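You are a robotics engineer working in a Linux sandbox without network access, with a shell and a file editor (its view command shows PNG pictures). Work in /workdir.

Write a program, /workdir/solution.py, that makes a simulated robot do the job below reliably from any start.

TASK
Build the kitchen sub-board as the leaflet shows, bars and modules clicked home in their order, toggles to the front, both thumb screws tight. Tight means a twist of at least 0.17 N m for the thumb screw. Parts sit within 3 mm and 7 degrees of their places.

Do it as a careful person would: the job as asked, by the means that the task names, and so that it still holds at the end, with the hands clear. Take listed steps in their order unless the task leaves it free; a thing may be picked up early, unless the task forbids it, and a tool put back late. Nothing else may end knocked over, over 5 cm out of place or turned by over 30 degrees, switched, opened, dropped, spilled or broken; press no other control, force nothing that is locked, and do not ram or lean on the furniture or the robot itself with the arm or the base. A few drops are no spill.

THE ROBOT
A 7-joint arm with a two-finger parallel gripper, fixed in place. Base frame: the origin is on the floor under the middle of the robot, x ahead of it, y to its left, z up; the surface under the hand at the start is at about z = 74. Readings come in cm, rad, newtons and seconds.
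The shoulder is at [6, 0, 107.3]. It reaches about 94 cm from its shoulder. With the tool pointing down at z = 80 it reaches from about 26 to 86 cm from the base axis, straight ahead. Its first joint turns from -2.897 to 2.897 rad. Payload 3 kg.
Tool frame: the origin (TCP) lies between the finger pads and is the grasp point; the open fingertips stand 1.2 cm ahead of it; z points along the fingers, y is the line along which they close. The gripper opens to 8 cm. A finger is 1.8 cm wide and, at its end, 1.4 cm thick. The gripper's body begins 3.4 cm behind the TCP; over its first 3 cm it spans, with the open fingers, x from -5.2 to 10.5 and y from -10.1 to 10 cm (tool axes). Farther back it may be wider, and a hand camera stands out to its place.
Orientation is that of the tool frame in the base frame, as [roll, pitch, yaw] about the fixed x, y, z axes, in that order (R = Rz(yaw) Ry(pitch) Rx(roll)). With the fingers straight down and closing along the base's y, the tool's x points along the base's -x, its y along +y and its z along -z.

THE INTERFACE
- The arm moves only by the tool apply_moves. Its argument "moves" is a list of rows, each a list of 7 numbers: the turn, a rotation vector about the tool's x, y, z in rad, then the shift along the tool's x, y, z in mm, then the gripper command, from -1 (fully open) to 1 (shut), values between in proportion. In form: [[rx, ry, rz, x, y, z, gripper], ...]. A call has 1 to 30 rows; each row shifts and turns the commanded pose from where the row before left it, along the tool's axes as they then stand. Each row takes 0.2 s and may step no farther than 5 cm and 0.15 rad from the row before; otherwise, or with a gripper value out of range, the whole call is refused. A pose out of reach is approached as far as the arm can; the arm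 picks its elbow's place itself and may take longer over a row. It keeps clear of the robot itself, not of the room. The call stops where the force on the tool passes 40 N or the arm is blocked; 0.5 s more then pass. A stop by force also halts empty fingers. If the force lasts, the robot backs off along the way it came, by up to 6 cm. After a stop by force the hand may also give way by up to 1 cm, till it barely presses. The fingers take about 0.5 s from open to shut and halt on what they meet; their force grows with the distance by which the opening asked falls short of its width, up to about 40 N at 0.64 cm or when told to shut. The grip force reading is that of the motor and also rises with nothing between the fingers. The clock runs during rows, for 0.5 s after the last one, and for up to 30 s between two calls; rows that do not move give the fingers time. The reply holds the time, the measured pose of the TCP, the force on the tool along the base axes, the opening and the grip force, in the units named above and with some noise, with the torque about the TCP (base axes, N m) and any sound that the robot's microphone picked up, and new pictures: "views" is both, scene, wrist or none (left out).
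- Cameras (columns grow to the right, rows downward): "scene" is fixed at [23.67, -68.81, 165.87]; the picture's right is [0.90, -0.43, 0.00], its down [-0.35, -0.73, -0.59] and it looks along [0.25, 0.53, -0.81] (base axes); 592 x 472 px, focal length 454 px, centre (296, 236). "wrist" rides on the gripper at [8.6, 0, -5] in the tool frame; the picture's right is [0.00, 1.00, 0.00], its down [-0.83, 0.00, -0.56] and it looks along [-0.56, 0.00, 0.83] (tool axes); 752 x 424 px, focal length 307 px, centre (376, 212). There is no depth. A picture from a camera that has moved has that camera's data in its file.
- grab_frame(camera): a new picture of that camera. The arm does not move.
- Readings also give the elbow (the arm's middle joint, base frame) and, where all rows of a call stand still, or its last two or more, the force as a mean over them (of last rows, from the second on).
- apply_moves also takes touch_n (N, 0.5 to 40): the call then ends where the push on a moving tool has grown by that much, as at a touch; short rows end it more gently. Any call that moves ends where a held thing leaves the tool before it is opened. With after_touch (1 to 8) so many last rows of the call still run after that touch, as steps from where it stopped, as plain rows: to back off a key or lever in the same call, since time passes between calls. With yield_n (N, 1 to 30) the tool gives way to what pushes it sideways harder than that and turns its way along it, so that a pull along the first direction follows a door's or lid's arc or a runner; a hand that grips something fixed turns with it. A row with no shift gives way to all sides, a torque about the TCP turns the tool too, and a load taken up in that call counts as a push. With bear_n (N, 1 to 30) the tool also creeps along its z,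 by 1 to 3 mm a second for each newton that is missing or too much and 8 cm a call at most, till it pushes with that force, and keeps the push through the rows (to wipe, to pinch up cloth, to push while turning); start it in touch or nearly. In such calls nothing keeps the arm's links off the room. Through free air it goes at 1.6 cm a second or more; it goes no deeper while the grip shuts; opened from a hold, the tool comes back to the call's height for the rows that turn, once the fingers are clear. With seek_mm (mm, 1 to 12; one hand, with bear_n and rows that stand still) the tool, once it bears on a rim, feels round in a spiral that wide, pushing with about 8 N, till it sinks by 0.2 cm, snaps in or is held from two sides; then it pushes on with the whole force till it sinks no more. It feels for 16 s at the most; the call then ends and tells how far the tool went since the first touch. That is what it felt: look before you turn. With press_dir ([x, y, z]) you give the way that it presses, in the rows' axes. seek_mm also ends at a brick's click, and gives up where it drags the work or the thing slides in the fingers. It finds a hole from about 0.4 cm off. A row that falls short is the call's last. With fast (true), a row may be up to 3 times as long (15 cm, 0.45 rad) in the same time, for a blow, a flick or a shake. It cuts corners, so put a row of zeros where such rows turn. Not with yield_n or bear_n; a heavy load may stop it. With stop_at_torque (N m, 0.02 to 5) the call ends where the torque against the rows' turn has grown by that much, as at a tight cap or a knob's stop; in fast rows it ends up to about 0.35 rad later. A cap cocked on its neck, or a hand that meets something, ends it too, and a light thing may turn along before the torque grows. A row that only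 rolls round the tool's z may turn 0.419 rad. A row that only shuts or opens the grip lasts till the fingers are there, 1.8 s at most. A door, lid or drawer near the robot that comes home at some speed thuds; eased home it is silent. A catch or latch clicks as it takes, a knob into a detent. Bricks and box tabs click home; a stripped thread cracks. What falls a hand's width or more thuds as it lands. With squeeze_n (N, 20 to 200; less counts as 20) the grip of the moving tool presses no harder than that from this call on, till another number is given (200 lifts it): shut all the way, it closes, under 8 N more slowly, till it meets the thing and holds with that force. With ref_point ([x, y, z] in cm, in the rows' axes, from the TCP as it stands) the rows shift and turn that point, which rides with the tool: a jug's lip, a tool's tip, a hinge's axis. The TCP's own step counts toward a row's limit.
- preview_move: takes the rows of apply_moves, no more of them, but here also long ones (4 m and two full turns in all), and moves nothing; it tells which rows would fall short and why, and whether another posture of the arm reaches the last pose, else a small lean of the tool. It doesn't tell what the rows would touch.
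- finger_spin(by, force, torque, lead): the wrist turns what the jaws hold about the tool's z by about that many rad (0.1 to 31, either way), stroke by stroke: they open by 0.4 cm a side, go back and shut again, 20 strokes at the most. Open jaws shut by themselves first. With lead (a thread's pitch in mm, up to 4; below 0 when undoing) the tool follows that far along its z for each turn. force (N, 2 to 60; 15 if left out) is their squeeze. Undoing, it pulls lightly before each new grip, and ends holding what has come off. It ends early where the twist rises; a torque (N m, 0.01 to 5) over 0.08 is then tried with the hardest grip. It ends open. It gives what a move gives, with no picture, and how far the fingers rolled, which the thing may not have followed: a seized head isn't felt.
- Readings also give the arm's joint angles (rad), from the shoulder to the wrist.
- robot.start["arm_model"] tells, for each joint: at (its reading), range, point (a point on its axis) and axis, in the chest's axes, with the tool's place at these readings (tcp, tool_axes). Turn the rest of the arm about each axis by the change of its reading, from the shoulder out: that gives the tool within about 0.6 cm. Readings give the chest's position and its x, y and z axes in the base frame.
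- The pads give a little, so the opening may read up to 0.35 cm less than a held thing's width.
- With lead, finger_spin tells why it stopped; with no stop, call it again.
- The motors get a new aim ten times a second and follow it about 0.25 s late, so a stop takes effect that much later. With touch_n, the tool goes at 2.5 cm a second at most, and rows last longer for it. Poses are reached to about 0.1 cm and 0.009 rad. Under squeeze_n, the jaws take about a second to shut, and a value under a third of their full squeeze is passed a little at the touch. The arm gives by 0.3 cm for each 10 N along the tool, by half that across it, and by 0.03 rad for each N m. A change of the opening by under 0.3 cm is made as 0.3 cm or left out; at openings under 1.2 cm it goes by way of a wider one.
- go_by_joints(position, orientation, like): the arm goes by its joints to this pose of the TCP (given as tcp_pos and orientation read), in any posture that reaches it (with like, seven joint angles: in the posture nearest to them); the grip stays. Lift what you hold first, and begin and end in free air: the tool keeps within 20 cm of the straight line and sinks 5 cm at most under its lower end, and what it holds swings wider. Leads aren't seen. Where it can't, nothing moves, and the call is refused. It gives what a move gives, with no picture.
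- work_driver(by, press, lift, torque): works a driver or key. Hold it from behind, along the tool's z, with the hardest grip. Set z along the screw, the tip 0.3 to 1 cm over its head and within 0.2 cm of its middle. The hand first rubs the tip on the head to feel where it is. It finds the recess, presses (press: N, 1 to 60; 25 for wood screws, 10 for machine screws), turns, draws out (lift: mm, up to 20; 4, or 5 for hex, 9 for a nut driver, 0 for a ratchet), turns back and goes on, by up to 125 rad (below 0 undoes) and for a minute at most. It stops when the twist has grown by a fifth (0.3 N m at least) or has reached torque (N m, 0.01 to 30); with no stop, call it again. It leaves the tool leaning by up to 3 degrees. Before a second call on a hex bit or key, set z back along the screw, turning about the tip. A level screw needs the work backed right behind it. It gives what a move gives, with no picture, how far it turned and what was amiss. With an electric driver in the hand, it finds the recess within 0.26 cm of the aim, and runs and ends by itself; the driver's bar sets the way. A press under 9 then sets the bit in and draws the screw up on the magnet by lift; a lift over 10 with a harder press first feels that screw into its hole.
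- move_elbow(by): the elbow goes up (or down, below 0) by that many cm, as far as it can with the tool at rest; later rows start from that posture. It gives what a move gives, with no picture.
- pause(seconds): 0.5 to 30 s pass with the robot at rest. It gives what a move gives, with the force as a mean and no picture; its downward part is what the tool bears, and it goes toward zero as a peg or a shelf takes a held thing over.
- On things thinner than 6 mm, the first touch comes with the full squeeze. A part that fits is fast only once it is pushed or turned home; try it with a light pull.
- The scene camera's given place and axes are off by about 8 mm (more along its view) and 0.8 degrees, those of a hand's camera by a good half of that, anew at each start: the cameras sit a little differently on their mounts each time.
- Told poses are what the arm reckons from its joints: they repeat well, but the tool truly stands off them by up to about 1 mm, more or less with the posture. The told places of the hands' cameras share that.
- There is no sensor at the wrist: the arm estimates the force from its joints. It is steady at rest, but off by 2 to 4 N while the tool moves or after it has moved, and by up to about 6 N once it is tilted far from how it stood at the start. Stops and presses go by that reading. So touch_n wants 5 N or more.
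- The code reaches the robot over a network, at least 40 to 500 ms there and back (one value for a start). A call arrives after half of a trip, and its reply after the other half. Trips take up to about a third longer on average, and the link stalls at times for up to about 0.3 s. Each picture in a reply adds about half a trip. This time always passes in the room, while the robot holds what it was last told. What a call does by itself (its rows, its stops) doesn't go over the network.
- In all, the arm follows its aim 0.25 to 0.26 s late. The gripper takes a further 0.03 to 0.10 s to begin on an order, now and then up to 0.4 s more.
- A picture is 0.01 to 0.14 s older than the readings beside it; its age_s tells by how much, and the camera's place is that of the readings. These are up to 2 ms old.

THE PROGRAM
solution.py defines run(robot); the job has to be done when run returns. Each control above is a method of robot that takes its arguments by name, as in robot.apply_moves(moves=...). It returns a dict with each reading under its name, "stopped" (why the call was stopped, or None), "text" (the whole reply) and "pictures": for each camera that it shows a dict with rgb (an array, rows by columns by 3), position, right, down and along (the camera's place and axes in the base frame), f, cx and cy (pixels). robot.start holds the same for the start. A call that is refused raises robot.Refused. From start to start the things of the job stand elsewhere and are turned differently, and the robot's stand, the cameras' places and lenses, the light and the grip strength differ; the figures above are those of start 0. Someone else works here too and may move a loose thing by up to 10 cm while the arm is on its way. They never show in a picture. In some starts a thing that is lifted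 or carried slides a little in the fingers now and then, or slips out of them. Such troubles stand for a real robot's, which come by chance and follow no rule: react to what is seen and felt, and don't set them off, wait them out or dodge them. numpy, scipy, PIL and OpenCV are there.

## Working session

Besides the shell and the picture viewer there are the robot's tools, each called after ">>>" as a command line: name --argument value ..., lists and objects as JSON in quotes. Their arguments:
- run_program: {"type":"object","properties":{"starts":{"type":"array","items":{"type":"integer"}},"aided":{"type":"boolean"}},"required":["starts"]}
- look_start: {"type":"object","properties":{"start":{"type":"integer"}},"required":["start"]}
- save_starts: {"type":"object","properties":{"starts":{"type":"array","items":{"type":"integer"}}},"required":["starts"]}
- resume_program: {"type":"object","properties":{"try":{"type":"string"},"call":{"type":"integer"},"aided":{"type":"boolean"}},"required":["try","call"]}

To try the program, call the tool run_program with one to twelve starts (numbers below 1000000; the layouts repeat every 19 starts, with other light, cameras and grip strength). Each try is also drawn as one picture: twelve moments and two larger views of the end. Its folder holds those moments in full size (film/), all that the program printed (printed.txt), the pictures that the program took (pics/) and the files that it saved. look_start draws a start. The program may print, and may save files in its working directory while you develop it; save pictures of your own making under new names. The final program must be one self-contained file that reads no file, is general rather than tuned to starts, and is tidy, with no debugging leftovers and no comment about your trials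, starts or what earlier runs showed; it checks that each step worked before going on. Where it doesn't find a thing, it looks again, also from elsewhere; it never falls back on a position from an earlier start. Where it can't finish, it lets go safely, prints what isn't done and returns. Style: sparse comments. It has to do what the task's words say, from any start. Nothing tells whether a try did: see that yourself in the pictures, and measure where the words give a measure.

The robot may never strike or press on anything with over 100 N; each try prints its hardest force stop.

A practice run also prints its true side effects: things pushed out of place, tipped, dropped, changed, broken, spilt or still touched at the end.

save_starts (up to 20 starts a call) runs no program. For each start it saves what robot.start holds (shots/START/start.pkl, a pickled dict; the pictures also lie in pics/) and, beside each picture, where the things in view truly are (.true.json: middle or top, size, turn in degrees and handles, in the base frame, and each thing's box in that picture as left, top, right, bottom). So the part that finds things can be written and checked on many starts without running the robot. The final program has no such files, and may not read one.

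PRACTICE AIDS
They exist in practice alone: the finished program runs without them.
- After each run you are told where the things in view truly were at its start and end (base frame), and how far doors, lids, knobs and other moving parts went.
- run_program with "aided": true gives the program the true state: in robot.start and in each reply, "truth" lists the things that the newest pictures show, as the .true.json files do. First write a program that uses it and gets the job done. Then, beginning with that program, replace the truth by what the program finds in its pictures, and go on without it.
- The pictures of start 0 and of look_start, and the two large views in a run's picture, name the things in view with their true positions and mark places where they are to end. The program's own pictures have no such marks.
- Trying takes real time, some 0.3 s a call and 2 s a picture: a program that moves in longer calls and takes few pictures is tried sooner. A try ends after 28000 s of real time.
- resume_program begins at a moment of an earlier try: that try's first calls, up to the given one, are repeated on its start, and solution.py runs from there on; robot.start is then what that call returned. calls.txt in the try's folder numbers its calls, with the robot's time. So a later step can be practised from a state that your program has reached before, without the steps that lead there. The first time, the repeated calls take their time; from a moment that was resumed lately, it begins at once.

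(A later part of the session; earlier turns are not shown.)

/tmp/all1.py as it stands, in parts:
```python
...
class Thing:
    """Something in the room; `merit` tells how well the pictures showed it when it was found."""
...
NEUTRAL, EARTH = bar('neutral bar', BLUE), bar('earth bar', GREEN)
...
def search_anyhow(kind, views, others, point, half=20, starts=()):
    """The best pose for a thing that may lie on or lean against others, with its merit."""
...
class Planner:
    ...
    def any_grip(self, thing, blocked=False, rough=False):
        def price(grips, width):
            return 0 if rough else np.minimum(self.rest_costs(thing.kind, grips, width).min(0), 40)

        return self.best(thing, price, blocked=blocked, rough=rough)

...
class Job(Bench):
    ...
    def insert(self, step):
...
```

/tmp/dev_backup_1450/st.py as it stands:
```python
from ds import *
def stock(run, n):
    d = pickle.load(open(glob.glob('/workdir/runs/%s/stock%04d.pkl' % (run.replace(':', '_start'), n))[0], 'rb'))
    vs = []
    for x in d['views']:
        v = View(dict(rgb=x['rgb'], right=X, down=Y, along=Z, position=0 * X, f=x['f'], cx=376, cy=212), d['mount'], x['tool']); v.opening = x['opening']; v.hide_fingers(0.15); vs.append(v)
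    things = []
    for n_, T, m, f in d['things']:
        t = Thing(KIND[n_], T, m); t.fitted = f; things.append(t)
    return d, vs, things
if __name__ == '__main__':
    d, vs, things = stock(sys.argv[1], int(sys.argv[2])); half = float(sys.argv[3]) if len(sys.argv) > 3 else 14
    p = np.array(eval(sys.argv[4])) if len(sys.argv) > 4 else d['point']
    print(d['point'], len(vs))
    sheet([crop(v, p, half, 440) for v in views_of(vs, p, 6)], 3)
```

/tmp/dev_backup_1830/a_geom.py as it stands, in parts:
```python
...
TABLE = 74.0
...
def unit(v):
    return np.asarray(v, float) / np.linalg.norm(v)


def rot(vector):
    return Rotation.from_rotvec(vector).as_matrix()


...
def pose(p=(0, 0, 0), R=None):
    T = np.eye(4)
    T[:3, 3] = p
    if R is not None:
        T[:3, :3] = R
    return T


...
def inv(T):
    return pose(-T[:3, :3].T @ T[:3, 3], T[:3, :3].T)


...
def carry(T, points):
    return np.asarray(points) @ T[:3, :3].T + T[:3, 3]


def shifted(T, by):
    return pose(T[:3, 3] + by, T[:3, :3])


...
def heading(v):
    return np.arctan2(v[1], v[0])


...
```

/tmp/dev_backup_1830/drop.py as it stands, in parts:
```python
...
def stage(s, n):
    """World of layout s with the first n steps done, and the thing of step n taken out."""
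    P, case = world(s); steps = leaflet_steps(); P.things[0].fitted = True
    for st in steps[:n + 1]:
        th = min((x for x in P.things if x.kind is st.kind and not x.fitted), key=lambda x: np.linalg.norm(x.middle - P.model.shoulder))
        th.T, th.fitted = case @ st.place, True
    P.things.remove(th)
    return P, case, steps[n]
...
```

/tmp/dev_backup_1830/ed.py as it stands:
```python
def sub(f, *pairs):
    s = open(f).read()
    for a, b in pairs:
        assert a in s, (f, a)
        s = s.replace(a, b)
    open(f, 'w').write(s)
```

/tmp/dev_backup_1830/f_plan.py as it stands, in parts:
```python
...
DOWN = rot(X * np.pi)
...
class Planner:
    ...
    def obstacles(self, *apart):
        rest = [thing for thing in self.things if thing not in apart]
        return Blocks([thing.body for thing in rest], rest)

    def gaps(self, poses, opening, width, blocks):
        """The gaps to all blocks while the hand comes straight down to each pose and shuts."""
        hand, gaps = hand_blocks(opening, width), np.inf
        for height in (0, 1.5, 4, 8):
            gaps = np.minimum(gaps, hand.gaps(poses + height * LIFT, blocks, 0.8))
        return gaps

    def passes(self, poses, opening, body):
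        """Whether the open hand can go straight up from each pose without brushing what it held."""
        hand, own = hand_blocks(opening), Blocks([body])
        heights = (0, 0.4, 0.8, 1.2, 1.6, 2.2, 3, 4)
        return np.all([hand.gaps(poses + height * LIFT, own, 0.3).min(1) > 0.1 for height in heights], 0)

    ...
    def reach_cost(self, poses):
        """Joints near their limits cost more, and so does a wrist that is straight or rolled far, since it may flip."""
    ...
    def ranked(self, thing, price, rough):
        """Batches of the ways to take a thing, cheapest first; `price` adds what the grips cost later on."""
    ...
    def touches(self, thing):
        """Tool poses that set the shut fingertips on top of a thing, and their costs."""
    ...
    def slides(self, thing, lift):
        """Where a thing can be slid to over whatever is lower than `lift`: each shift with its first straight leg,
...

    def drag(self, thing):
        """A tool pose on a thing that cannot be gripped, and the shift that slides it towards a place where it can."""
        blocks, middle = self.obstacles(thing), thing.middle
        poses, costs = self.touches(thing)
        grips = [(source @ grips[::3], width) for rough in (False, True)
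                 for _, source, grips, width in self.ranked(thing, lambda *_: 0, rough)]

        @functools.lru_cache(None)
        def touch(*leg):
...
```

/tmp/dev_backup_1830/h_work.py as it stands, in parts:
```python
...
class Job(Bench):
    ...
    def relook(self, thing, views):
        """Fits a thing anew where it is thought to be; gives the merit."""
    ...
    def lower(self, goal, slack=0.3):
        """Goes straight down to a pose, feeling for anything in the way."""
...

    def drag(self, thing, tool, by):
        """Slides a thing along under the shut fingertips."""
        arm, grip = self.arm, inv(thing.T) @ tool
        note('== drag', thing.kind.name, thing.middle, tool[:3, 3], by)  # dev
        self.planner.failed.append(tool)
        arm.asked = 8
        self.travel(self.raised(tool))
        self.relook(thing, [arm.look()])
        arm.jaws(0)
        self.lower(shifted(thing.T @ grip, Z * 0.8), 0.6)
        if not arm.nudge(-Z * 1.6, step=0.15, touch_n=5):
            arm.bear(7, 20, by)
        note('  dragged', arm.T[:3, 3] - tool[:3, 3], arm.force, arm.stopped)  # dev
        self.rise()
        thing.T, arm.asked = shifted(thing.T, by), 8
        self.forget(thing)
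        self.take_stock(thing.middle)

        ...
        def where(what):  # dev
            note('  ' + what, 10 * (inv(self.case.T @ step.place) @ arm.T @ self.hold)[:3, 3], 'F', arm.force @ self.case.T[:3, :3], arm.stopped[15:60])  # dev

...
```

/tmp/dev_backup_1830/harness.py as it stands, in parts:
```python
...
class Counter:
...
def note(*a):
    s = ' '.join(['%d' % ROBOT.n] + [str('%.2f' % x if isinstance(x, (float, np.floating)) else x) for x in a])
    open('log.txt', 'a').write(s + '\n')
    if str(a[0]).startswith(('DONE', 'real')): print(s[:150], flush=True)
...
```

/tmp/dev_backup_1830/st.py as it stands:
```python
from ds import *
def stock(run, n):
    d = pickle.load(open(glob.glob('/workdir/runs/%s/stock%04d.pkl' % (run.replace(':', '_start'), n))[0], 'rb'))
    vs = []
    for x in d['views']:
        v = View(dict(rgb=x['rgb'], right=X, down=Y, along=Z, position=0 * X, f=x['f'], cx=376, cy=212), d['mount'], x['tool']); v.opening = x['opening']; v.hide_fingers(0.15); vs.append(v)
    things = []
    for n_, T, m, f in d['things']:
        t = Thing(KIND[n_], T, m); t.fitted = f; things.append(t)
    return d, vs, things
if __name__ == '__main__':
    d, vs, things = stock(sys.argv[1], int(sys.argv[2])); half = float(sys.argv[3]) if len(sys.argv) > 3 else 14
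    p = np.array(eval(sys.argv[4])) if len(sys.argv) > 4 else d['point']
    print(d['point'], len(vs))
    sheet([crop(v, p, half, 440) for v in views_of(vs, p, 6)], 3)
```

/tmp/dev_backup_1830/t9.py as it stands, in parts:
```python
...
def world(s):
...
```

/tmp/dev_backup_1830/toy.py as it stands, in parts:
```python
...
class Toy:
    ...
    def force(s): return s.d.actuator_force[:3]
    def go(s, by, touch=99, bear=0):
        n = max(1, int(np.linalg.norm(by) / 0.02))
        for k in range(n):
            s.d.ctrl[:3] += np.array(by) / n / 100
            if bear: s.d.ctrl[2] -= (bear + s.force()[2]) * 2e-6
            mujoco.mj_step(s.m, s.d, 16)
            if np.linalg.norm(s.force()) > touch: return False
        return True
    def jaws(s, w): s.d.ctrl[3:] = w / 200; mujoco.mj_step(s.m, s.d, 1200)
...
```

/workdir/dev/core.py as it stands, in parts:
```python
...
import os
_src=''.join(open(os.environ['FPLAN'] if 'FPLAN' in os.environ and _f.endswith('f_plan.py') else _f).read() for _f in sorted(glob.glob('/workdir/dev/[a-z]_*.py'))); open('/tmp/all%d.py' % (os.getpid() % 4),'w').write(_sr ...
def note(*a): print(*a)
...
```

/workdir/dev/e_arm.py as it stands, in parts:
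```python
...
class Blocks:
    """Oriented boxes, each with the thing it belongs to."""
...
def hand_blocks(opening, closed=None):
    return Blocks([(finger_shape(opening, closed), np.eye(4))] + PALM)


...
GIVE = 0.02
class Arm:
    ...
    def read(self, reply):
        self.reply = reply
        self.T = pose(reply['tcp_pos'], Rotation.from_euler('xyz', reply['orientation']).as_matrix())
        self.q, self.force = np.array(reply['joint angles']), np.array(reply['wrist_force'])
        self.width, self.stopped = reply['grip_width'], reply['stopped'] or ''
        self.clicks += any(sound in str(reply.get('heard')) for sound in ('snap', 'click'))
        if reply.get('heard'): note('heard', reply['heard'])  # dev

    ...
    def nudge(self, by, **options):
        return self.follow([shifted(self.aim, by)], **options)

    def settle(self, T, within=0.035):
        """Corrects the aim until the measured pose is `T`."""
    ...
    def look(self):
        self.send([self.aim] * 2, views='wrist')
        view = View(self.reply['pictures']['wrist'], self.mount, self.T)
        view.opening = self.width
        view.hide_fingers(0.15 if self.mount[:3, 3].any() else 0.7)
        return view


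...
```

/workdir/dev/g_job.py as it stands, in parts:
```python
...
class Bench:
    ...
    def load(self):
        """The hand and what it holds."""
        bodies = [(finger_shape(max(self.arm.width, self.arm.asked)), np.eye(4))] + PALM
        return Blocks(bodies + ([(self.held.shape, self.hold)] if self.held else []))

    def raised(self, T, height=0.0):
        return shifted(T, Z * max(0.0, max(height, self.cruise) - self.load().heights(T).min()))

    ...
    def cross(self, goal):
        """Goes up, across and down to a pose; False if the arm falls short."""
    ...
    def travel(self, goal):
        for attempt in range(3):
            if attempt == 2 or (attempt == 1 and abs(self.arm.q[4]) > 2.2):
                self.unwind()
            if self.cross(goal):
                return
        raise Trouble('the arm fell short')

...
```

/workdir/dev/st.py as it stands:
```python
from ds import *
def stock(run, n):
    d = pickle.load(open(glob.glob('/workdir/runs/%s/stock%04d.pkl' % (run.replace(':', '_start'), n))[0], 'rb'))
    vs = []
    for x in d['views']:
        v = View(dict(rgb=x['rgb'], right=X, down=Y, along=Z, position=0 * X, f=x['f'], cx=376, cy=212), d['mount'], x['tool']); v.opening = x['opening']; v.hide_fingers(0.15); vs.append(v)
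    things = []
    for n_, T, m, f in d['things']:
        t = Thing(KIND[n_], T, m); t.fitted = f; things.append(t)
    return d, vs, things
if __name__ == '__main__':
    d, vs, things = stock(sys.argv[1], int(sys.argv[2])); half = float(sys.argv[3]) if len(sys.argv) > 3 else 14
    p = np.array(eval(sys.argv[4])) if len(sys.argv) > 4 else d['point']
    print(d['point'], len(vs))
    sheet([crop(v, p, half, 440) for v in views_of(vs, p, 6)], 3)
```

```bash
cd /workdir/dev; cat toy.py t31.py; sed -n 1,60p drop.py
```

```text
from drop import *
def hand_model(things, kind, case, tool, mu=1.0):
    q = Rotation.from_matrix(tool[:3, :3]).as_quat()[[3, 0, 1, 2]]
    xml = '<mujoco><option timestep="0.0005" cone="elliptic" impratio="10" integrator="implicitfast"/><default><geom friction="0.4 0.002 0.0002" condim="4" solref="0.003 1" density="900"/></default><worldbody><geom type="plane" pos="0 0 0.74" size="3 3 1"/>'
    xml += ''.join(body(*t.body) for t in things) + body(UNDER, case) + body(kind.shape, np.eye(4), True)
    xml += '<body pos="%f %f %f" gravcomp="1"><inertial pos="0 0 0" mass="1" diaginertia="1e-3 1e-3 1e-3"/>' % tuple(tool[:3, 3] / 100)
    xml += ''.join('<joint name="j%d" type="slide" axis="%d %d %d" damping="120"/>' % (k, *np.eye(3)[k]) for k in range(3)) + '<body quat="%f %f %f %f">' % tuple(q)
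    for s in (1, -1):
        f = Shape([(-0.9, 0.9, 0, 1.42 * s, -0.75, 1.2, 0), (-1, 1, 0.2 * s, 2.0 * s, -1.8, -0.75, 0), (-1.05, 1.05, 0.3 * s, 2.65 * s, -3.5, -1.8, 0)])
        xml += '<body gravcomp="1"><joint name="f%d" type="slide" axis="0 %d 0" damping="150" armature="0.3" range="0 0.04"/>%s</body>' % (s > 0, s, geoms(f, 'friction="%f 0.005 0.0001" contype="2" conaffinity="1"' % mu))
    xml += '</body></body></worldbody><equality><joint joint1="f0" joint2="f1" solref="0.002 1"/></equality><actuator>'
    xml += ''.join('<position joint="j%d" kp="%d"/>' % (k, (6600, 6600, 3300)[k]) for k in range(3)) + ''.join('<position joint="f%d" kp="8000" forcerange="-22 22"/>' % k for k in range(2)) + '</actuator></mujoco>'
    return mujoco.MjModel.from_xml_string(xml)
class Toy:
    def __init__(s, P, th, case, tool, opening, rng, mu=1.0):
        tool = shifted(tool, rng.normal(0, 0.05, 3)); s.m = hand_model([t for t in P.things if t is not th], th.kind, case, tool, mu); s.d = d = mujoco.MjData(s.m)
        d.qpos[:3] = th.T[:3, 3] / 100; d.qpos[3:7] = Rotation.from_matrix(th.T[:3, :3]).as_quat()[[3, 0, 1, 2]]
        d.qpos[9] = d.ctrl[2] = 0.04; d.qpos[10:] = d.ctrl[3:] = opening / 200
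    def force(s): return s.d.actuator_force[:3]
    def go(s, by, touch=99, bear=0):
        n = max(1, int(np.linalg.norm(by) / 0.02))
        for k in range(n):
            s.d.ctrl[:3] += np.array(by) / n / 100
            if bear: s.d.ctrl[2] -= (bear + s.force()[2]) * 2e-6
            mujoco.mj_step(s.m, s.d, 16)
            if np.linalg.norm(s.force()) > touch: return False
        return True
    def jaws(s, w): s.d.ctrl[3:] = w / 200; mujoco.mj_step(s.m, s.d, 1200)
    @property
    def T(s): return pose(s.d.qpos[:3] * 100, Rotation.from_quat(s.d.qpos[[4, 5, 6, 3]]).as_matrix())
    def leave(s): s.go(Z * 6); mujoco.mj_step(s.m, s.d, 2000); return s.T
def take(P, case, m, rng):
    th = m.thing; t = Toy(P, th, case, m.source @ m.grip, m.opening, rng); t.go(-Z * 4, 11)
    if t.d.qpos[9] > 0.003: return 'blocked', t.leave()
    t.d.ctrl[2] = t.d.qpos[9]; t.jaws(-1); w = t.d.qpos[10:].sum() * 100; z = carry(t.T, th.shape.middle)[2]
    if w > 0.25 and t.go(Z * 2, 23):
        t.go(Z * 4); mujoco.mj_step(t.m, t.d, 1000)
        if carry(t.T, th.shape.middle)[2] > z + 4.5: return 'ok', t.T
    t.jaws(m.opening); return 'miss', t.leave()
def drag(P, case, th, tool, by, rng):
    t = Toy(P, th, case, tool, 0, rng, 0.8)
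    if not t.go(-Z * 4.8, 8): t.go(by, 40, 7)
    return t.leave()
from toy import *
cases = sum((pickle.load(open('/tmp/drops%s.pkl' % k, 'rb')) for k in sys.argv[1].split(',')), []); part, parts = int(sys.argv[2]), int(sys.argv[3]); only = eval(sys.argv[4]) if len(sys.argv) > 4 else None
for i, (s, n, T) in enumerate(cases):
    if i % parts != part or only is not None and i not in only: continue
    rng = np.random.default_rng(i); P, case, st = stage(s, n); th = Thing(st.kind, T); P.things.append(th); t = time.time(); out = []
    head = '%d %s %s %s t%.0f' % (i, st.kind.name[:5], carry(inv(case) @ T, st.kind.shape.middle).round(1), upname(T), np.degrees(np.arccos(np.abs(T[2, :3]).max())))
    for k in range(10):
        m = P.direct(th, case @ st.place) or P.aside(th); dr = None
        if hasattr(P, 'rescue') and not m: m, dr = P.rescue(th)
        if m and m.thing is not th: out.append('other ok'); break
        if m:
            res, T = take(P, case, m, rng); out.append('%s:%s' % ('R' if m.rough else 'G', res))
            if res == 'ok': break
            P.failed.append(m.source @ m.grip); th.T = T; continue
        dr = dr or (None if os.environ.get("ND") else P.drag(th))
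        if not dr: out.append('NONE'); break
        P.failed.append(dr[0]); before = th.middle; th.T = drag(P, case, th, *dr, rng); out.append('D%.1f/%.1f' % (np.linalg.norm(th.middle - before), np.linalg.norm(dr[1])))
    print(head, ' '.join(out), 'GOOD' if out[-1].endswith('ok') else 'BAD', '%.0fs' % (time.time() - t), flush=True)
# own toy drop model built from the shapes in b_parts.py
from t9 import *
os.environ.setdefault('MUJOCO_GL', 'disable')
import mujoco
def geoms(shape, extra=''):
    out = []
    for lo, hi, r in zip(shape.lo[:shape.solids], shape.hi[:shape.solids], shape.round):
        c, h = (lo + hi) / 200, np.maximum((hi - lo) / 200, 2e-4)
        out.append('<geom type="%s" pos="%f %f %f" size="%s" %s/>' % ('cylinder' if r else 'box', *c, '%f %f' % (h[0], h[2]) if r else '%f %f %f' % tuple(h), extra))
    return ''.join(out)
def body(shape, T, free=False):
    q = Rotation.from_matrix(T[:3, :3]).as_quat()[[3, 0, 1, 2]]
    return '<body pos="%f %f %f" quat="%f %f %f %f">%s%s</body>' % (*(T[:3, 3] / 100), *q, '<freejoint/>' * free, geoms(shape))
UNDER = Shape([(-11.1, 11.1, -1.3, 1.3, 1.6, 2.22, 0)])
def model(things, kind, case):
    xml = '<mujoco><option timestep="0.0005" cone="elliptic"/><default><geom friction="0.5 0.002 0.0002" condim="6" solref="0.002 1" density="900"/></default><worldbody><geom type="plane" pos="0 0 0.74" size="3 3 1"/>'
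    xml += ''.join(body(*t.body) for t in things) + body(UNDER, case) + body(kind.shape, np.eye(4), True) + '</worldbody></mujoco>'
    return mujoco.MjModel.from_xml_string(xml)
def drop(m, T, rng, spin=6, speed=0.15):
    d = mujoco.MjData(m); d.qpos[:3] = T[:3, 3] / 100; d.qpos[3:] = Rotation.from_matrix(T[:3, :3]).as_quat()[[3, 0, 1, 2]]
    d.qvel[:] = np.r_[rng.normal(0, speed, 2), 0, rng.normal(0, spin, 3)]
    for k in range(12):
        mujoco.mj_step(m, d, 1000)
        if np.abs(d.qvel).max() < 0.01: break
    return pose(d.qpos[:3] * 100, Rotation.from_quat(d.qpos[[4, 5, 6, 3]]).as_matrix())
def stage(s, n):
    """World of layout s with the first n steps done, and the thing of step n taken out."""
    P, case = world(s); steps = leaflet_steps(); P.things[0].fitted = True
    for st in steps[:n + 1]:
        th = min((x for x in P.things if x.kind is st.kind and not x.fitted), key=lambda x: np.linalg.norm(x.middle - P.model.shoulder))
        th.T, th.fitted = case @ st.place, True
    P.things.remove(th)
    return P, case, steps[n]
if __name__ == '__main__':
    rng = np.random.default_rng(int(sys.argv[1])); out = []
    for n in range(len(leaflet_steps())):
        for k in range(int(sys.argv[2])):
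            s = int(rng.integers(19)); P, case, st = stage(s, n); m = model(P.things, st.kind, case)
            for tries in range(20):
                at = st.place[:3, 3] * (1, 1, 0) + np.r_[rng.normal(0, 1.5, 2), 0] if rng.random() < 0.6 else np.r_[rng.uniform(-13, 13), rng.uniform(-8, 8), 0]
                T = case @ pose(at + Z * (rng.uniform(6, 11) if n < 9 else 11), rot(Z * rng.normal(0, 0.3)) @ rot(rng.normal(0, 0.25, 3)))
                T = drop(m, T, rng); mid = carry(inv(case) @ T, st.kind.shape.middle)
                if (np.abs(mid[:2]) < (14.5, 9.3)).all(): out.append((s, n, T)); break
    pickle.dump(out, open('/tmp/drops%s.pkl' % sys.argv[1], 'wb')); print(len(out))
```

```bash
cd /workdir/dev; python - <<'E'
from ed import sub
s=open('f_plan.py').read()
a=s.index('    def drag(self, thing):')
s=s[:a]+'''    def pushes(self, thing, ahead):
        """Tool poses that set the shut fingertips low behind a thing, and their costs."""
        hand, own, levels = hand_blocks(0), Blocks([thing.body]), carry(thing.T, thing.shape.corners)[:, 2]
        poses, costs = [], []
        heights = np.linspace(levels.min() + 0.25, min(levels.max() - 0.4, levels.min() + 2.5), 5)
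        for quarter, aside, height in itertools.product(range(4), 0.4 * np.arange(-2, 3), heights):
            point = thing.middle - ahead * (thing.shape.radius + 2) + aside * np.cross(Z, ahead)
            poses.append(pose((*point[:2], height + 1.2), rot(Z * (heading(ahead) + quarter * np.pi / 2)) @ DOWN))
            costs.append(abs(aside) + 0.5 * (height - heights[0]) + 0.2 * (quarter % 2))
        poses = np.array(poses)
        for _ in range(10):
            poses[:, :3, 3] += np.outer(hand.gaps(poses, own, 2).min(1) - 0.3, ahead)
        free = (self.gaps(poses, 0, 0, self.obstacles(thing)).min(1) > 0.12) & self.passes(poses, 0, thing.body)
        costs = np.where(free, costs + self.reach_cost(poses), np.inf)
        return poses[np.isfinite(costs)], costs[np.isfinite(costs)]

    def drag(self, thing):
        """For a thing that cannot be gripped: a tool pose behind it or on it, the shift that slides it towards
        a place where it can be, and whether the fingertips bear on it."""
        blocks, middle = self.obstacles(thing), thing.middle
        tops, top_costs = self.touches(thing)
        grips = [(source @ grips[::3], width) for rough in (False, True)
                 for _, source, grips, width in self.ranked(thing, lambda *_: 0, rough)]

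        def clear_way(poses, costs, leg):
            tools = poses[np.argsort(costs)[:400]]
            for share in np.linspace(1, 0, int(np.linalg.norm(leg) / 1.5) + 2, endpoint=False):
                if len(tools):
                    tools = tools[hand_blocks(0).gaps(pose(leg * share) @ tools, blocks, 0.2).min(1) > 0.1]
            return tools[:1]

        @functools.lru_cache(None)
        def handling(*leg):
            ahead, leg = unit(leg), np.array(leg)
            off = np.abs(np.cross(tops[:, :3, 3] - middle, ahead)[:, 2])
            ways = [(T, leg + 0.5 * ahead, False) for T in clear_way(*self.pushes(thing, ahead), leg + 0.3 * ahead)]
            ways += [(T, leg + 0.6 * ahead, True) for T in clear_way(tops, top_costs + 0.5 * off, leg)]
            tried = sum(np.linalg.norm(middle - start) < 0.6 and ahead @ unit(by) > 0.8 for start, by in self.dragged)
            return ways[tried] if tried < len(ways) else None

        def handy(by):
            tools = np.concatenate([np.zeros((0, 4, 4))] + [
                (pose(by) @ T)[hand_blocks(width + 0.7, width).gaps(pose(by) @ T, blocks, 0.3).min(1) > 0.12]
                for T, width in grips])
            return len(tools) > 2 and np.isfinite(self.reach_cost(tools[::len(tools) // 200 + 1])).sum() > 2

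        for lift in (0.25, 1.3, 7):
            for by, leg in itertools.islice(self.slides(thing, lift), 150):
                if handling(*leg) and handy(by + (lift - 0.25) * Z):
                    self.dragged.append((middle, leg))
                    note('  slide', lift, by @ self.things[0].T[:3, :3], leg @ self.things[0].T[:3, :3], handling(*leg)[2])  # dev
                    return handling(*leg)
        self.dragged.clear()
        return None
'''
open('f_plan.py','w').write(s)
s=open('h_work.py').read()
a=s.index('    def drag(self, thing, tool, by):'); b=s.index("        note('  dragged'")
s=s[:a]+'''    def drag(self, thing, tool, by, on_top):
        """Slides a thing along, before the shut fingertips or under them."""
        arm, grip = self.arm, inv(thing.T) @ tool
        note('== drag', thing.kind.name, carry(inv(self.case.T), thing.middle), (inv(self.case.T) @ thing.T)[:3, 0], carry(inv(self.case.T), tool[:3, 3]), by @ self.case.T[:3, :3], on_top)  # dev
        self.planner.failed.append(tool)
        arm.asked = 8
        self.travel(self.raised(tool))
        self.relook(thing, [arm.look()])
        arm.jaws(0)
        tool = shifted(thing.T @ grip, Z * 0.8 * on_top)
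        self.lower(tool, 0.6 if on_top else 0.3)
        arm.settle(tool, 0.06)
        legs = int(np.linalg.norm(by) / 1.5) + 1
        for _ in range(legs):
            if on_top and arm.force[2] < 5:
                arm.nudge(Z * max(-1.6, TABLE + 1.5 - arm.T[2, 3]), step=0.15, touch_n=5)
                arm.nudge(-Z * GIVE * 8)
            note('    leg', (arm.T - tool)[:3, 3] @ self.case.T[:3, :3], arm.force @ self.case.T[:3, :3])  # dev
            if not arm.nudge(by / legs, step=0.25, touch_n=15):
                break
        if not on_top:
            arm.nudge(-0.3 * unit(by))
'''+s[b:]
s=s.replace("note('  dragged', arm.T[:3, 3] - tool[:3, 3], arm.force, arm.stopped)","note('  dragged', (arm.T - tool)[:3, 3] @ self.case.T[:3, :3], arm.force, arm.stopped[:70])")
open('h_work.py','w').write(s)
sub('toy.py', ('''def drag(P, case, th, tool, by, rng):
    t = Toy(P, th, case, tool, 0, rng, 0.8)
    if not t.go(-Z * 4.8, 8): t.go(by, 40, 7)
''','''def drag(P, case, th, tool, by, top, rng):
    t = Toy(P, th, case, tool, 0, rng, 0.8)
    if top:
        if not t.go(-Z * 4.8, 8): t.go(by, 20, 7)
    elif t.go(-Z * 4, 8):
        t.go(by, 15); t.go(-0.3 * unit(by))
'''))
sub('t31.py', ("out.append('D%.1f/%.1f' % (np", "out.append('PD'[dr[2]] + '%.1f/%.1f' % (np"))
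E
grep -n "def unit" -A4 a_geom.py; grep -n "def heading" -A3 a_geom.py; ls /tmp/drops*.pkl; export OMP_NUM_THREADS=1 OPENBLAS_NUM_THREADS=1; (timeout 560 python t31.py 2,3 0 1 "[8,17]" > /tmp/a.txt 2>&1 &  timeout 560 python t31.py 2,3 0 1 "[35,31,67]" > /tmp/b.txt 2>&1; wait); cat /tmp/a.txt /tmp/b.txt
```

```text
25:def unit(v):
26-    return np.asarray(v, float) / np.linalg.norm(v)
27-
28-
29-def rot(vector):
80:def heading(v):
81-    return np.arctan2(v[1], v[0])
82-
83-
/tmp/drops1.pkl
/tmp/drops2.pkl
/tmp/drops3.pkl
  slide 1.3 [ 3.4 -0.  -0. ] [ 3.4 -0.  -0. ] True
  slide 1.3 [-3.4  0.   0. ] [-3.4  0.   0. ] False
  slide 1.3 [-2.  0.  0.] [-2.  0.  0.] False
  slide 1.3 [ 2.94 -1.7   0.  ] [ 2.94 -1.7   0.  ] True
8 neutr [-6.8 -5.   2.3] -y t0 D3.9/4.0 P2.5/3.9 P0.7/2.5 D3.7/4.0 R:ok GOOD 99s
17 neutr [-1.9  6.9  2.8] z t0 R:ok GOOD 9s
  slide 1.3 [-1.8 -0.  -0. ] [-1.8 -0.  -0. ] False
  slide 7 [-2.94 -1.7   0.  ] [-2.94 -1.7   0.  ] True
  slide 7 [-3.4 -0.  -0. ] [-3.4 -0.  -0. ] True
  slide 7 [ 0.  -3.4  0. ] [ 0.  -3.4  0. ] True
  slide 7 [ 2.94 -1.7   0.  ] [ 2.94 -1.7   0.  ] True
31 earth [1.8 5.9 3.6] y~ t35 R:miss R:miss P1.4/2.3 D0.1/4.0 D0.4/4.0 D0.0/4.0 D0.1/4.0 NONE BAD 78s
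  slide 1.3 [-1.7   2.94  0.01] [-1.7   2.94  0.01] True
  slide 0.25 [6.24 0.2  0.  ] [ 2.94 -1.7  -0.  ] True
  slide 0.25 [3.29 1.9  0.01] [3.29 1.9  0.01] True
35 earth [-6.3 -5.7  2.3] y t0 D1.1/4.0 D3.6/4.0 D3.6/4.4 R:ok GOOD 75s
  slide 1.3 [-2.94 -1.7   0.  ] [-2.94 -1.7   0.  ] True
  slide 1.3 [-1.91 -1.1   0.  ] [-1.91 -1.1   0.  ] True
  slide 1.3 [-3.4  0.   0. ] [-3.4  0.   0. ] True
  slide 1.3 [-2.94  1.7  -0.  ] [-2.94  1.7  -0.  ] True
  slide 1.3 [-2.94  1.7  -0.  ] [-2.94  1.7  -0.  ] True
67 neutr [12.  -2.3  2.6] y~ t33 D0.6/4.0 D1.1/2.8 D0.9/4.0 D1.7/4.0 D2.8/4.0 G:ok GOOD 26s
```

```bash
cd /workdir/dev; cat > t35.py <<'E'
from st import *
from t9 import world
import time
def setup(run, n, kind):
    d, vs, things = stock(run, n)
    P, _ = world(int(run.split(':')[1]) % 19)
    P.things[:] = things
    merit, T = search_anyhow(kind, vs, [t.body for t in things], d['point'])
    th = Thing(kind, T, merit); P.things.append(th); case = things[0].T
    return P, th, case
if __name__ == '__main__':
  for run, n in (('033:71', 1012), ('033:73', 807), ('033:71', 1159)):
    P, th, case = setup(run, n, NEUTRAL); L = inv(case) @ th.T
    print(run, n, carry(L, th.shape.middle), 'long', L[:3, 0], 'brass', L[:3, 2])
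    pickle.dump((int(run.split(':')[1]) % 19, L), open('/tmp/flat%d.pkl' % n, 'wb'))
    t = time.time(); out = list(itertools.islice(P.slides(th, 0.25), 150)); print(len(out), time.time() - t)
    print(np.array([by @ case[:3, :3] for by, _ in out])[:, :2].round(1).tolist())
    t = time.time(); print(P.drag(th), time.time() - t)
E
OMP_NUM_THREADS=1 python t35.py
```

```text
anyhow neutral bar [0.71 0.55 0.38 0.25] [1, 5, 11]
033:71 1012 [ 2.86 -6.27  2.23] long [-1.    0.06  0.  ] brass [ 0.06  1.   -0.02]
128 0.8457715511322021
[[1.2, 0.0], [-1.2, -0.0], [1.0, 0.6], [-1.0, 0.6], [0.6, 1.0], [-0.6, 1.0], [0.0, 1.2], [0.0, 1.6], [0.9, 1.6], [-0.9, 1.6], [2.2, 0.0], [-2.2, -0.0], [1.9, 1.1], [-1.9, 1.1], [2.6, 1.5], [-2.6, 1.5], [3.4, 0.0], [-3.4, -0.0], [6.0, 0.0], [-6.0, -0.0], [6.4, 0.0], [-10.0, -0.0], [0.7, 0.1], [-0.7, 0.1], [0.3, 1.6], [1.0, 1.4], [-1.0, 1.4], [-1.5, 1.5], [2.1, 0.0], [-2.1, -0.0], [1.6, 0.4], [0.4, 0.4], [-0.4, 0.4], [-1.6, 0.4], [2.2, 0.6], [0.2, 0.6], [-2.2, 0.6], [-1.7, 1.6], [2.1, 1.6], [2.9, 0.5], [-2.9, 0.5], [2.8, 1.0], [-2.8, 1.0], [-2.2, 1.2], [-2.9, -0.3], [-3.9, -0.3], [3.1, 1.6], [-3.1, 1.6], [3.6, 0.9], [-3.6, 0.9], [3.8, 1.5], [-3.8, 1.5], [4.4, 0.0], [4.1, 1.1], [-4.1, 1.1], [4.0, 1.6], [4.6, 0.0], [-4.6, -0.0], [4.4, 0.6], [-4.4, 0.6], [4.3, -0.3], [2.9, -0.1], [-4.3, 1.6], [4.5, 0.4], [-4.5, 0.4], [4.8, 1.5], [-4.8, 1.5], [-4.2, -0.3], [5.6, 0.0], [-5.6, -0.0], [5.3, 1.1], [-5.3, 1.1], [6.2, 0.6], [6.0, 1.5], [-6.0, 1.5], [5.7, -0.3], [5.5, -0.3], [-6.5, -0.3], [6.3, 1.1], [6.4, 0.7], [-7.2, -0.0], [-7.0, 0.6], [-6.6, 1.0], [-6.0, 1.2], [5.4, 0.6], [6.0, 1.6], [-6.9, 1.6], [-8.2, -0.0], [-7.9, 1.1], [5.5, 1.6], [-8.6, 1.5], [-8.8, 1.6], [-9.4, -0.0], [3.6, 1.6], [-9.8, 0.6], [-9.9, 1.1], [-10.2, 1.5], [-8.8, -0.0], [-9.0, 0.6],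 [-9.4, 1.0], [-9.2, 1.4], [-7.8, -0.0], [-10.2, 0.6], [-7.4, 1.5], [-3.4, 0.6], [2.1, 1.6], [-3.4, -0.4], [-2.8, -0.4], [4.9, -0.3], [-4.8, 0.9], [-5.1, 0.5], [-4.8, -0.4], [-5.2, -0.4], [-5.8, 0.8], [-5.3, 1.6], [-6.3, 0.5], [6.3, -0.3], [4.7, 1.6], [-6.2, -0.3], [-7.0, 0.9], [-7.6, 0.3], [-8.2, 0.6], [-8.1, 1.6], [6.3, 1.6], [-8.2, 1.2], [-9.4, 1.5], [-2.6, -0.4], [-6.3, -0.3]]
  slide 0.25 [6.3  1.56 0.  ] [6.4 0.  0. ] False
(array([[ 1.  , -0.  , -0.  , 52.28],
       [-0.  , -1.  , -0.  ,  9.38],
       [ 0.  ,  0.  , -1.  , 77.21],
       [ 0.  ,  0.  ,  0.  ,  1.  ]]), array([-0.01, -6.9 ,  0.  ]), False) 18.460100173950195
anyhow neutral bar [0.67 0.44 0.4  0.23] [0, 24]
033:73 807 [-6.95 -5.39  2.28] long [ 0.99  0.12 -0.  ] brass [-0.12  0.99  0.01]
93 0.8406133651733398
[[-0.3, -0.5], [0.3, 0.5], [-0.0, -0.8], [0.5, -0.9], [1.0, -0.6], [1.2, -0.0], [1.6, -0.9], [2.2, -0.0], [3.4, -0.0], [6.0, -0.0], [10.0, -0.0], [0.4, -0.9], [-0.4, 0.1], [0.3, -0.7], [1.1, 0.2], [1.5, -0.3], [2.1, 0.5], [2.2, -0.6], [16.0, -0.0], [2.6, -0.8], [2.9, 0.4], [3.2, -0.6], [3.1, -0.5], [3.7, -0.5], [3.7, 0.5], [4.4, -0.0], [4.4, -0.6], [4.2, 0.6], [5.7, -0.5], [6.0, -0.6], [6.3, -0.5], [5.7, 0.5], [6.8, -0.0], [5.1, 0.5], [6.9, 0.5], [5.0, -0.6], [4.8, -0.0], [7.0, -0.6], [7.6, -0.9], [8.2, -0.0], [9.4, -0.0], [9.7, -0.5], [10.0, -0.8], [9.5, -0.9], [9.1, 0.5], [10.9, 0.5], [9.0, -0.6], [11.0, -0.6], [11.2, -0.0], [8.4, -0.9], [11.6, -0.9], [12.0, -0.0], [7.8, -0.0], [13.4, -0.0], [15.8, -0.6], [16.0, -0.6], [15.7, 0.5], [16.0, 0.6], [1.3, -0.9], [15.0, -0.6], [14.8, -0.0], [15.0, 0.6], [4.4, -0.6], [4.5, 0.3], [12.6, -0.0], [6.3, 0.4], [6.6, -0.6], [7.1, 0.5], [5.9, 0.5], [7.7, 0.5], [7.8, -0.6], [7.9, 0.4], [9.8, -0.9], [10.1, 0.4], [10.4, -0.6], [11.9, 0.4], [11.5, -0.5], [11.0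, 0.4], [12.2, -0.6], [12.8, -0.9], [7.2, -0.9], [12.9, 0.4], [13.0, -0.6], [13.4, -0.8], [13.7, -0.5], [13.8, 0.4], [14.4, -0.6], [15.4, -0.0], [15.2, 0.4], [14.5, 0.5], [15.3, -0.6], [11.0, 0.4], [12.8, 0.5]]
  slide 1.3 [-0.   3.4  0. ] [-0.   3.4  0. ] True
(array([[ 1.  ,  0.  ,  0.  , 36.04],
       [ 0.  , -1.  , -0.  , 38.83],
       [ 0.  ,  0.  , -1.  , 78.22],
       [ 0.  ,  0.  ,  0.  ,  1.  ]]), array([2.82, 2.83, 0.  ]), True) 17.50198483467102
anyhow neutral bar [0.78 0.34 0.29 0.28] [0, 9]
033:71 1159 [ 1.35 -5.58  2.2 ] long [ 1.   -0.01 -0.  ] brass [0.01 1.   0.  ]
143 0.9176757335662842
[[-0.0, -0.8], [0.5, -0.9], [-0.5, -0.9], [0.5, 0.9], [-0.5, 0.9], [0.0, 1.0], [1.0, -0.6], [-1.0, -0.6], [1.2, 0.0], [-1.2, -0.0], [1.0, 0.6], [-1.0, 0.6], [1.6, -0.9], [-1.6, -0.9], [1.7, 1.0], [-1.7, 1.0], [2.2, 0.0], [-2.2, -0.0], [3.4, 0.0], [-3.4, -0.0], [6.0, 0.0], [-6.0, -0.0], [7.6, 0.0], [-8.4, -0.0], [-1.3, -1.1], [0.5, -0.9], [0.6, 0.2], [-0.6, 0.2], [0.0, 0.4], [0.3, 1.0], [-0.3, 1.0], [1.7, -0.9], [1.5, -0.3], [-1.5, -0.3], [1.7, 0.9], [-1.7, 0.9], [1.2, 1.0], [-1.2, 1.0], [2.2, -0.6], [-2.2, -0.6], [2.2, 0.6], [-2.2, 0.6], [-1.9, -1.0], [2.8, -0.9], [-2.8, -0.9], [2.8, 0.4], [-2.8, 0.4], [2.9, 1.0], [-2.9, 1.0], [1.1, -0.9], [2.2, 1.0], [-2.2, 1.0], [3.2, -0.6], [3.8, -0.9], [-3.8, -0.9], [-0.6, -0.9], [-2.8, -0.9], [3.4, -0.8], [3.9, 1.0], [-3.9, 1.0], [-3.9, -0.9], [4.4, 0.0], [-4.4, -0.0], [3.4, 0.8], [-3.4, 0.8], [3.9, 0.9], [3.8, 1.0], [-3.4, 1.0], [4.4, -0.6], [4.6, 0.0], [-4.6, -0.0], [-4.4, 0.6], [-2.6, -0.9], [-3.6, -0.9], [5.0, -0.9], [-5.0, -0.9], [4.5, 0.8], [-4.5, 0.8], [4.7, -0.7], [5.1, 1.0], [-5.1, 1.0], [5.6, 0.0], [-5.6, -0.0], [4.8, 1.0], [-4.8, 1.0], [6.8, 0.0], [-6.8, -0.0], [6.0, -0.8], [-6.0, -0.8], [6.5, -0.9], [5.5, -0.9], [-5.5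, -0.9], [-6.5, -0.9], [6.5, 0.9], [5.5, 0.9], [-5.5, 0.9], [-6.5, 0.9], [6.0, 1.0], [-6.0, 1.0], [7.0, -0.6], [-7.0, -0.6], [7.2, 0.0], [-7.2, -0.0], [7.0, 0.6], [-7.0, 0.6], [7.6, -0.9], [4.4, -0.9], [-7.6, -0.9], [7.8, -0.6], [7.8, 0.6], [7.7, 1.0], [-7.7, 1.0], [-8.4, -0.9], [-8.6, 0.6], [-8.5, 1.0], [-8.7, -0.5], [6.0, -0.9], [-7.9, 0.9], [-6.7, 1.0], [-7.8, -0.0], [2.7, -0.3], [-2.7, -0.3], [2.3, -0.9], [0.1, -0.9], [-3.9, -1.0], [-4.8, -0.9], [5.7, 0.8], [-5.7, 0.8], [6.3, 1.0], [-5.8, -0.9], [5.5, -0.9], [-5.5, -0.9], [7.2, -0.9], [7.3, 1.0], [-7.3, 1.0], [6.5, -0.9], [-7.0, -0.9], [-6.5, -0.9], [-8.0, -0.9], [-8.7, 0.2], [-8.7, 0.8], [-8.6, -0.9], [-8.7, 1.0]]
  slide 1.3 [ 1.56 -0.9   0.  ] [ 1.56 -0.9   0.  ] True
(array([[-1.  ,  0.  ,  0.  , 52.86],
       [ 0.  ,  1.  ,  0.  ,  3.58],
       [ 0.  ,  0.  , -1.  , 78.15],
       [ 0.  ,  0.  ,  0.  ,  1.  ]]), array([-1.2 , -2.08,  0.  ]), True) 22.062474250793457
```

```bash
cd /workdir/dev; cat > t36.py <<'E'
from drop import *
for n in (1159, 807):
    s, L = pickle.load(open('/tmp/flat%d.pkl' % n, 'rb'))
    P, case, st = stage(s, 4); th = Thing(NEUTRAL, case @ L); P.things.append(th)
    mid0 = carry(L, th.shape.middle)
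    for x, y in ((8.65, -4.58), (9.15, -4.6), (9.15, -4.9), (9.15, -5.2), (7.5, -4.6), (0, -4.6), (0, -5.6), (0, -6.4)):
        th.T = case @ shifted(L, (x - mid0[0], y - mid0[1], 0)); t = time.time()
        m = P.any_grip(th) or P.any_grip(th, True, True)
        print(n, x, y, m and (m.rough, round(m.width, 2), m.opening, (inv(case) @ m.source @ m.grip)[:3, 3], (inv(case) @ m.source @ m.grip)[:3, 1], (inv(case) @ m.source @ m.grip)[:3, 2]), '%.0fs' % (time.time() - t))
E
OMP_NUM_THREADS=1 python t36.py
```

```text
1159 8.65 -4.58 (True, np.float64(2.55), np.float64(3.75), array([12.13, -4.6 ,  3.52]), array([-0.01, -1.  ,  0.  ]), array([ 0., -0., -1.])) 5s
1159 9.15 -4.6 None 5s
1159 9.15 -4.9 None 5s
1159 9.15 -5.2 None 5s
1159 7.5 -4.6 None 5s
1159 0 -4.6 None 5s
1159 0 -5.6 None 5s
1159 0 -6.4 (True, np.float64(7.65), 8, array([ 0.01, -4.72,  2.92]), array([-1.  ,  0.01, -0.  ]), array([ 0., -0., -1.])) 5s
807 8.65 -4.58 (True, np.float64(2.55), np.float64(3.75), array([11.39, -4.25,  3.6 ]), array([-0.12,  0.99, -0.  ]), array([ 0., -0., -1.])) 5s
807 9.15 -4.6 (True, np.float64(2.55), np.float64(3.75), array([11.18, -4.35,  3.6 ]), array([ 0.12, -0.99,  0.  ]), array([ 0., -0., -1.])) 5s
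807 9.15 -4.9 (True, np.float64(2.55), np.float64(3.25), array([11.53, -4.61,  3.6 ]), array([-0.12,  0.99, -0.  ]), array([ 0., -0., -1.])) 5s
807 9.15 -5.2 None 6s
807 7.5 -4.6 (True, np.float64(2.85), np.float64(4.05), array([10.93, -4.29,  3.6 ]), array([-0.14, -0.99,  0.  ]), array([ 0., -0., -1.])) 6s
807 0 -4.6 (True, np.float64(3.15), np.float64(4.35), array([ 3.38, -3.9 ,  3.6 ]), array([ 0.6, -0.8,  0. ]), array([ 0., -0., -1.])) 6s
807 0 -5.6 None 6s
807 0 -6.4 None 6s
```

```bash
cd /workdir; for f in runs/033_start*/log.txt; do grep -A6 -E '== .* rough .*\] 7\.[0-9]+ ' $f | sed -E 's/ +/ /g; s/\[ /[/g; s/ \]/]/g' | cut -c1-150; done; cd dev; cat > /tmp/u2.py <<'E'
import sys; sys.path.insert(0,'/workdir/dev')
from drop import *
s, L = pickle.load(open('/tmp/flat1159.pkl', 'rb'))
P, case, st = stage(s, 4); th = Thing(NEUTRAL, case @ L); P.things.append(th)
for rough in (False, True):
    c = collections.Counter()
    for _, source, grips, width in P.ranked(th, lambda *_: 0, rough): c[round(float(width), 2)] += len(grips)
    print(sorted(c.items()))
E
OMP_NUM_THREADS=1 python /tmp/u2.py
```

```text
815 == neutral bar rough [0. -0.47 3.25] 7.65 [51.57] [63.75 3.63 76.94] t=1974
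817 relook 0.49/0.49 [0.59 0.01 -0.] 0.23
820 second 0.44 [0.05 0.11 0.] 0.13
824 width 7.50 22.00 off [0.26 -0.01 -0.41] [-0.04 -0. -0.04]
831 down [0.25 0.26 0.37] [3.3 2.1 1.8] True [45.29 -32.16 74.52] [0. -0.74 0.67]
844 add neutral bar 0.73 [44.54 -32.94 74.69] [-0. 1. 0.]
844 == neutral bar aside [0. 1.05 1.18] 2.36 [30.] [44.54 -32.94 74.69] t=2063
607 == neutral bar rough [0. -0.48 3.22] 7.65 [0.] [44.88 34.98 76.83] t=1481
609 relook 0.61/0.48 [-0.23 0.14 -0.] 0.01
613 second 0.55 [0.05 0.22 0.31] 0.13
616 width 7.50 25.60 off [0.1 0.37 -0.86] [-0.09 0.11 0.13]
617 TROUBLE it slipped out of the fingers [45.19 35.37 80.88] t=1524
630 anyhow neutral bar [0.42 0.17 0.15 0.11] [0, 2, 3]
630 add neutral bar 0.42 [44.98 34.89 76.78] [0. 0.02 1.]
630 == neutral bar rough [0. -0.44 3.23] 7.65 [0.] [44.98 34.89 76.78] t=1558
632 relook 0.37/0.42 [-0.1 0.74 0.] 0.55
635 second 0.36 [-0.14 -0.2 0.39] 0.24
637 width 7.50 25.20 off [-0.08 -0.09 -0.4] [0.21 0.11 0.02]
643 down [0.21 0.08 0.26] [-0.1 0. 0.1] True [63.79 3.06 74.02] [0. 0.02 1.]
656 add neutral bar 0.48 [63.85 3.01 75.18] [0. -0. 1.]
656 anyhow neutral bar [0.48 0.1 0.09 0.07] [0, 2]
772 == earth bar rough [-0.01 0.41 3.35] 7.65 [34.38] [60.3 -14.54 77.3] t=1827
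774 elbow [0.37 0.84 -0.75 1.59 0.36 1.51 -0.46] [0.06 0.7 -0.35 1.6 0.09 1.46 -0.28] [33.7, 4.79, 123.89] [32.5, -1.21, 126.3] 126.91
775 relook 0.68/0.60 [-0.09 0.09 -0.] 0.17
778 second 0.63 [0.13 -0.12 0.28] 0.16
784 width 7.50 22.90 off [-0.04 -0.01 -0.12] [0.03 -0. -0.17]
791 down [0.01 0.23 1.69] [1.1 0.8 1.] True [44.9 45.63 74.3] [-0.01 0.39 0.92]
804 add earth bar 0.55 [45.06 45.61 75.18] [-0. -0. 1.]
[(2.36, 5012)]
[(2.25, 16), (2.4, 4), (2.55, 4395), (2.7, 1161), (2.85, 1345), (3.0, 1934), (3.15, 1131), (3.3, 124), (3.45, 187), (3.6, 250), (3.75, 97), (3.9, 742), (4.05, 170), (4.2, 36), (4.35, 24), (4.95, 48), (5.4, 4), (5.55, 2), (7.65, 38)]
```

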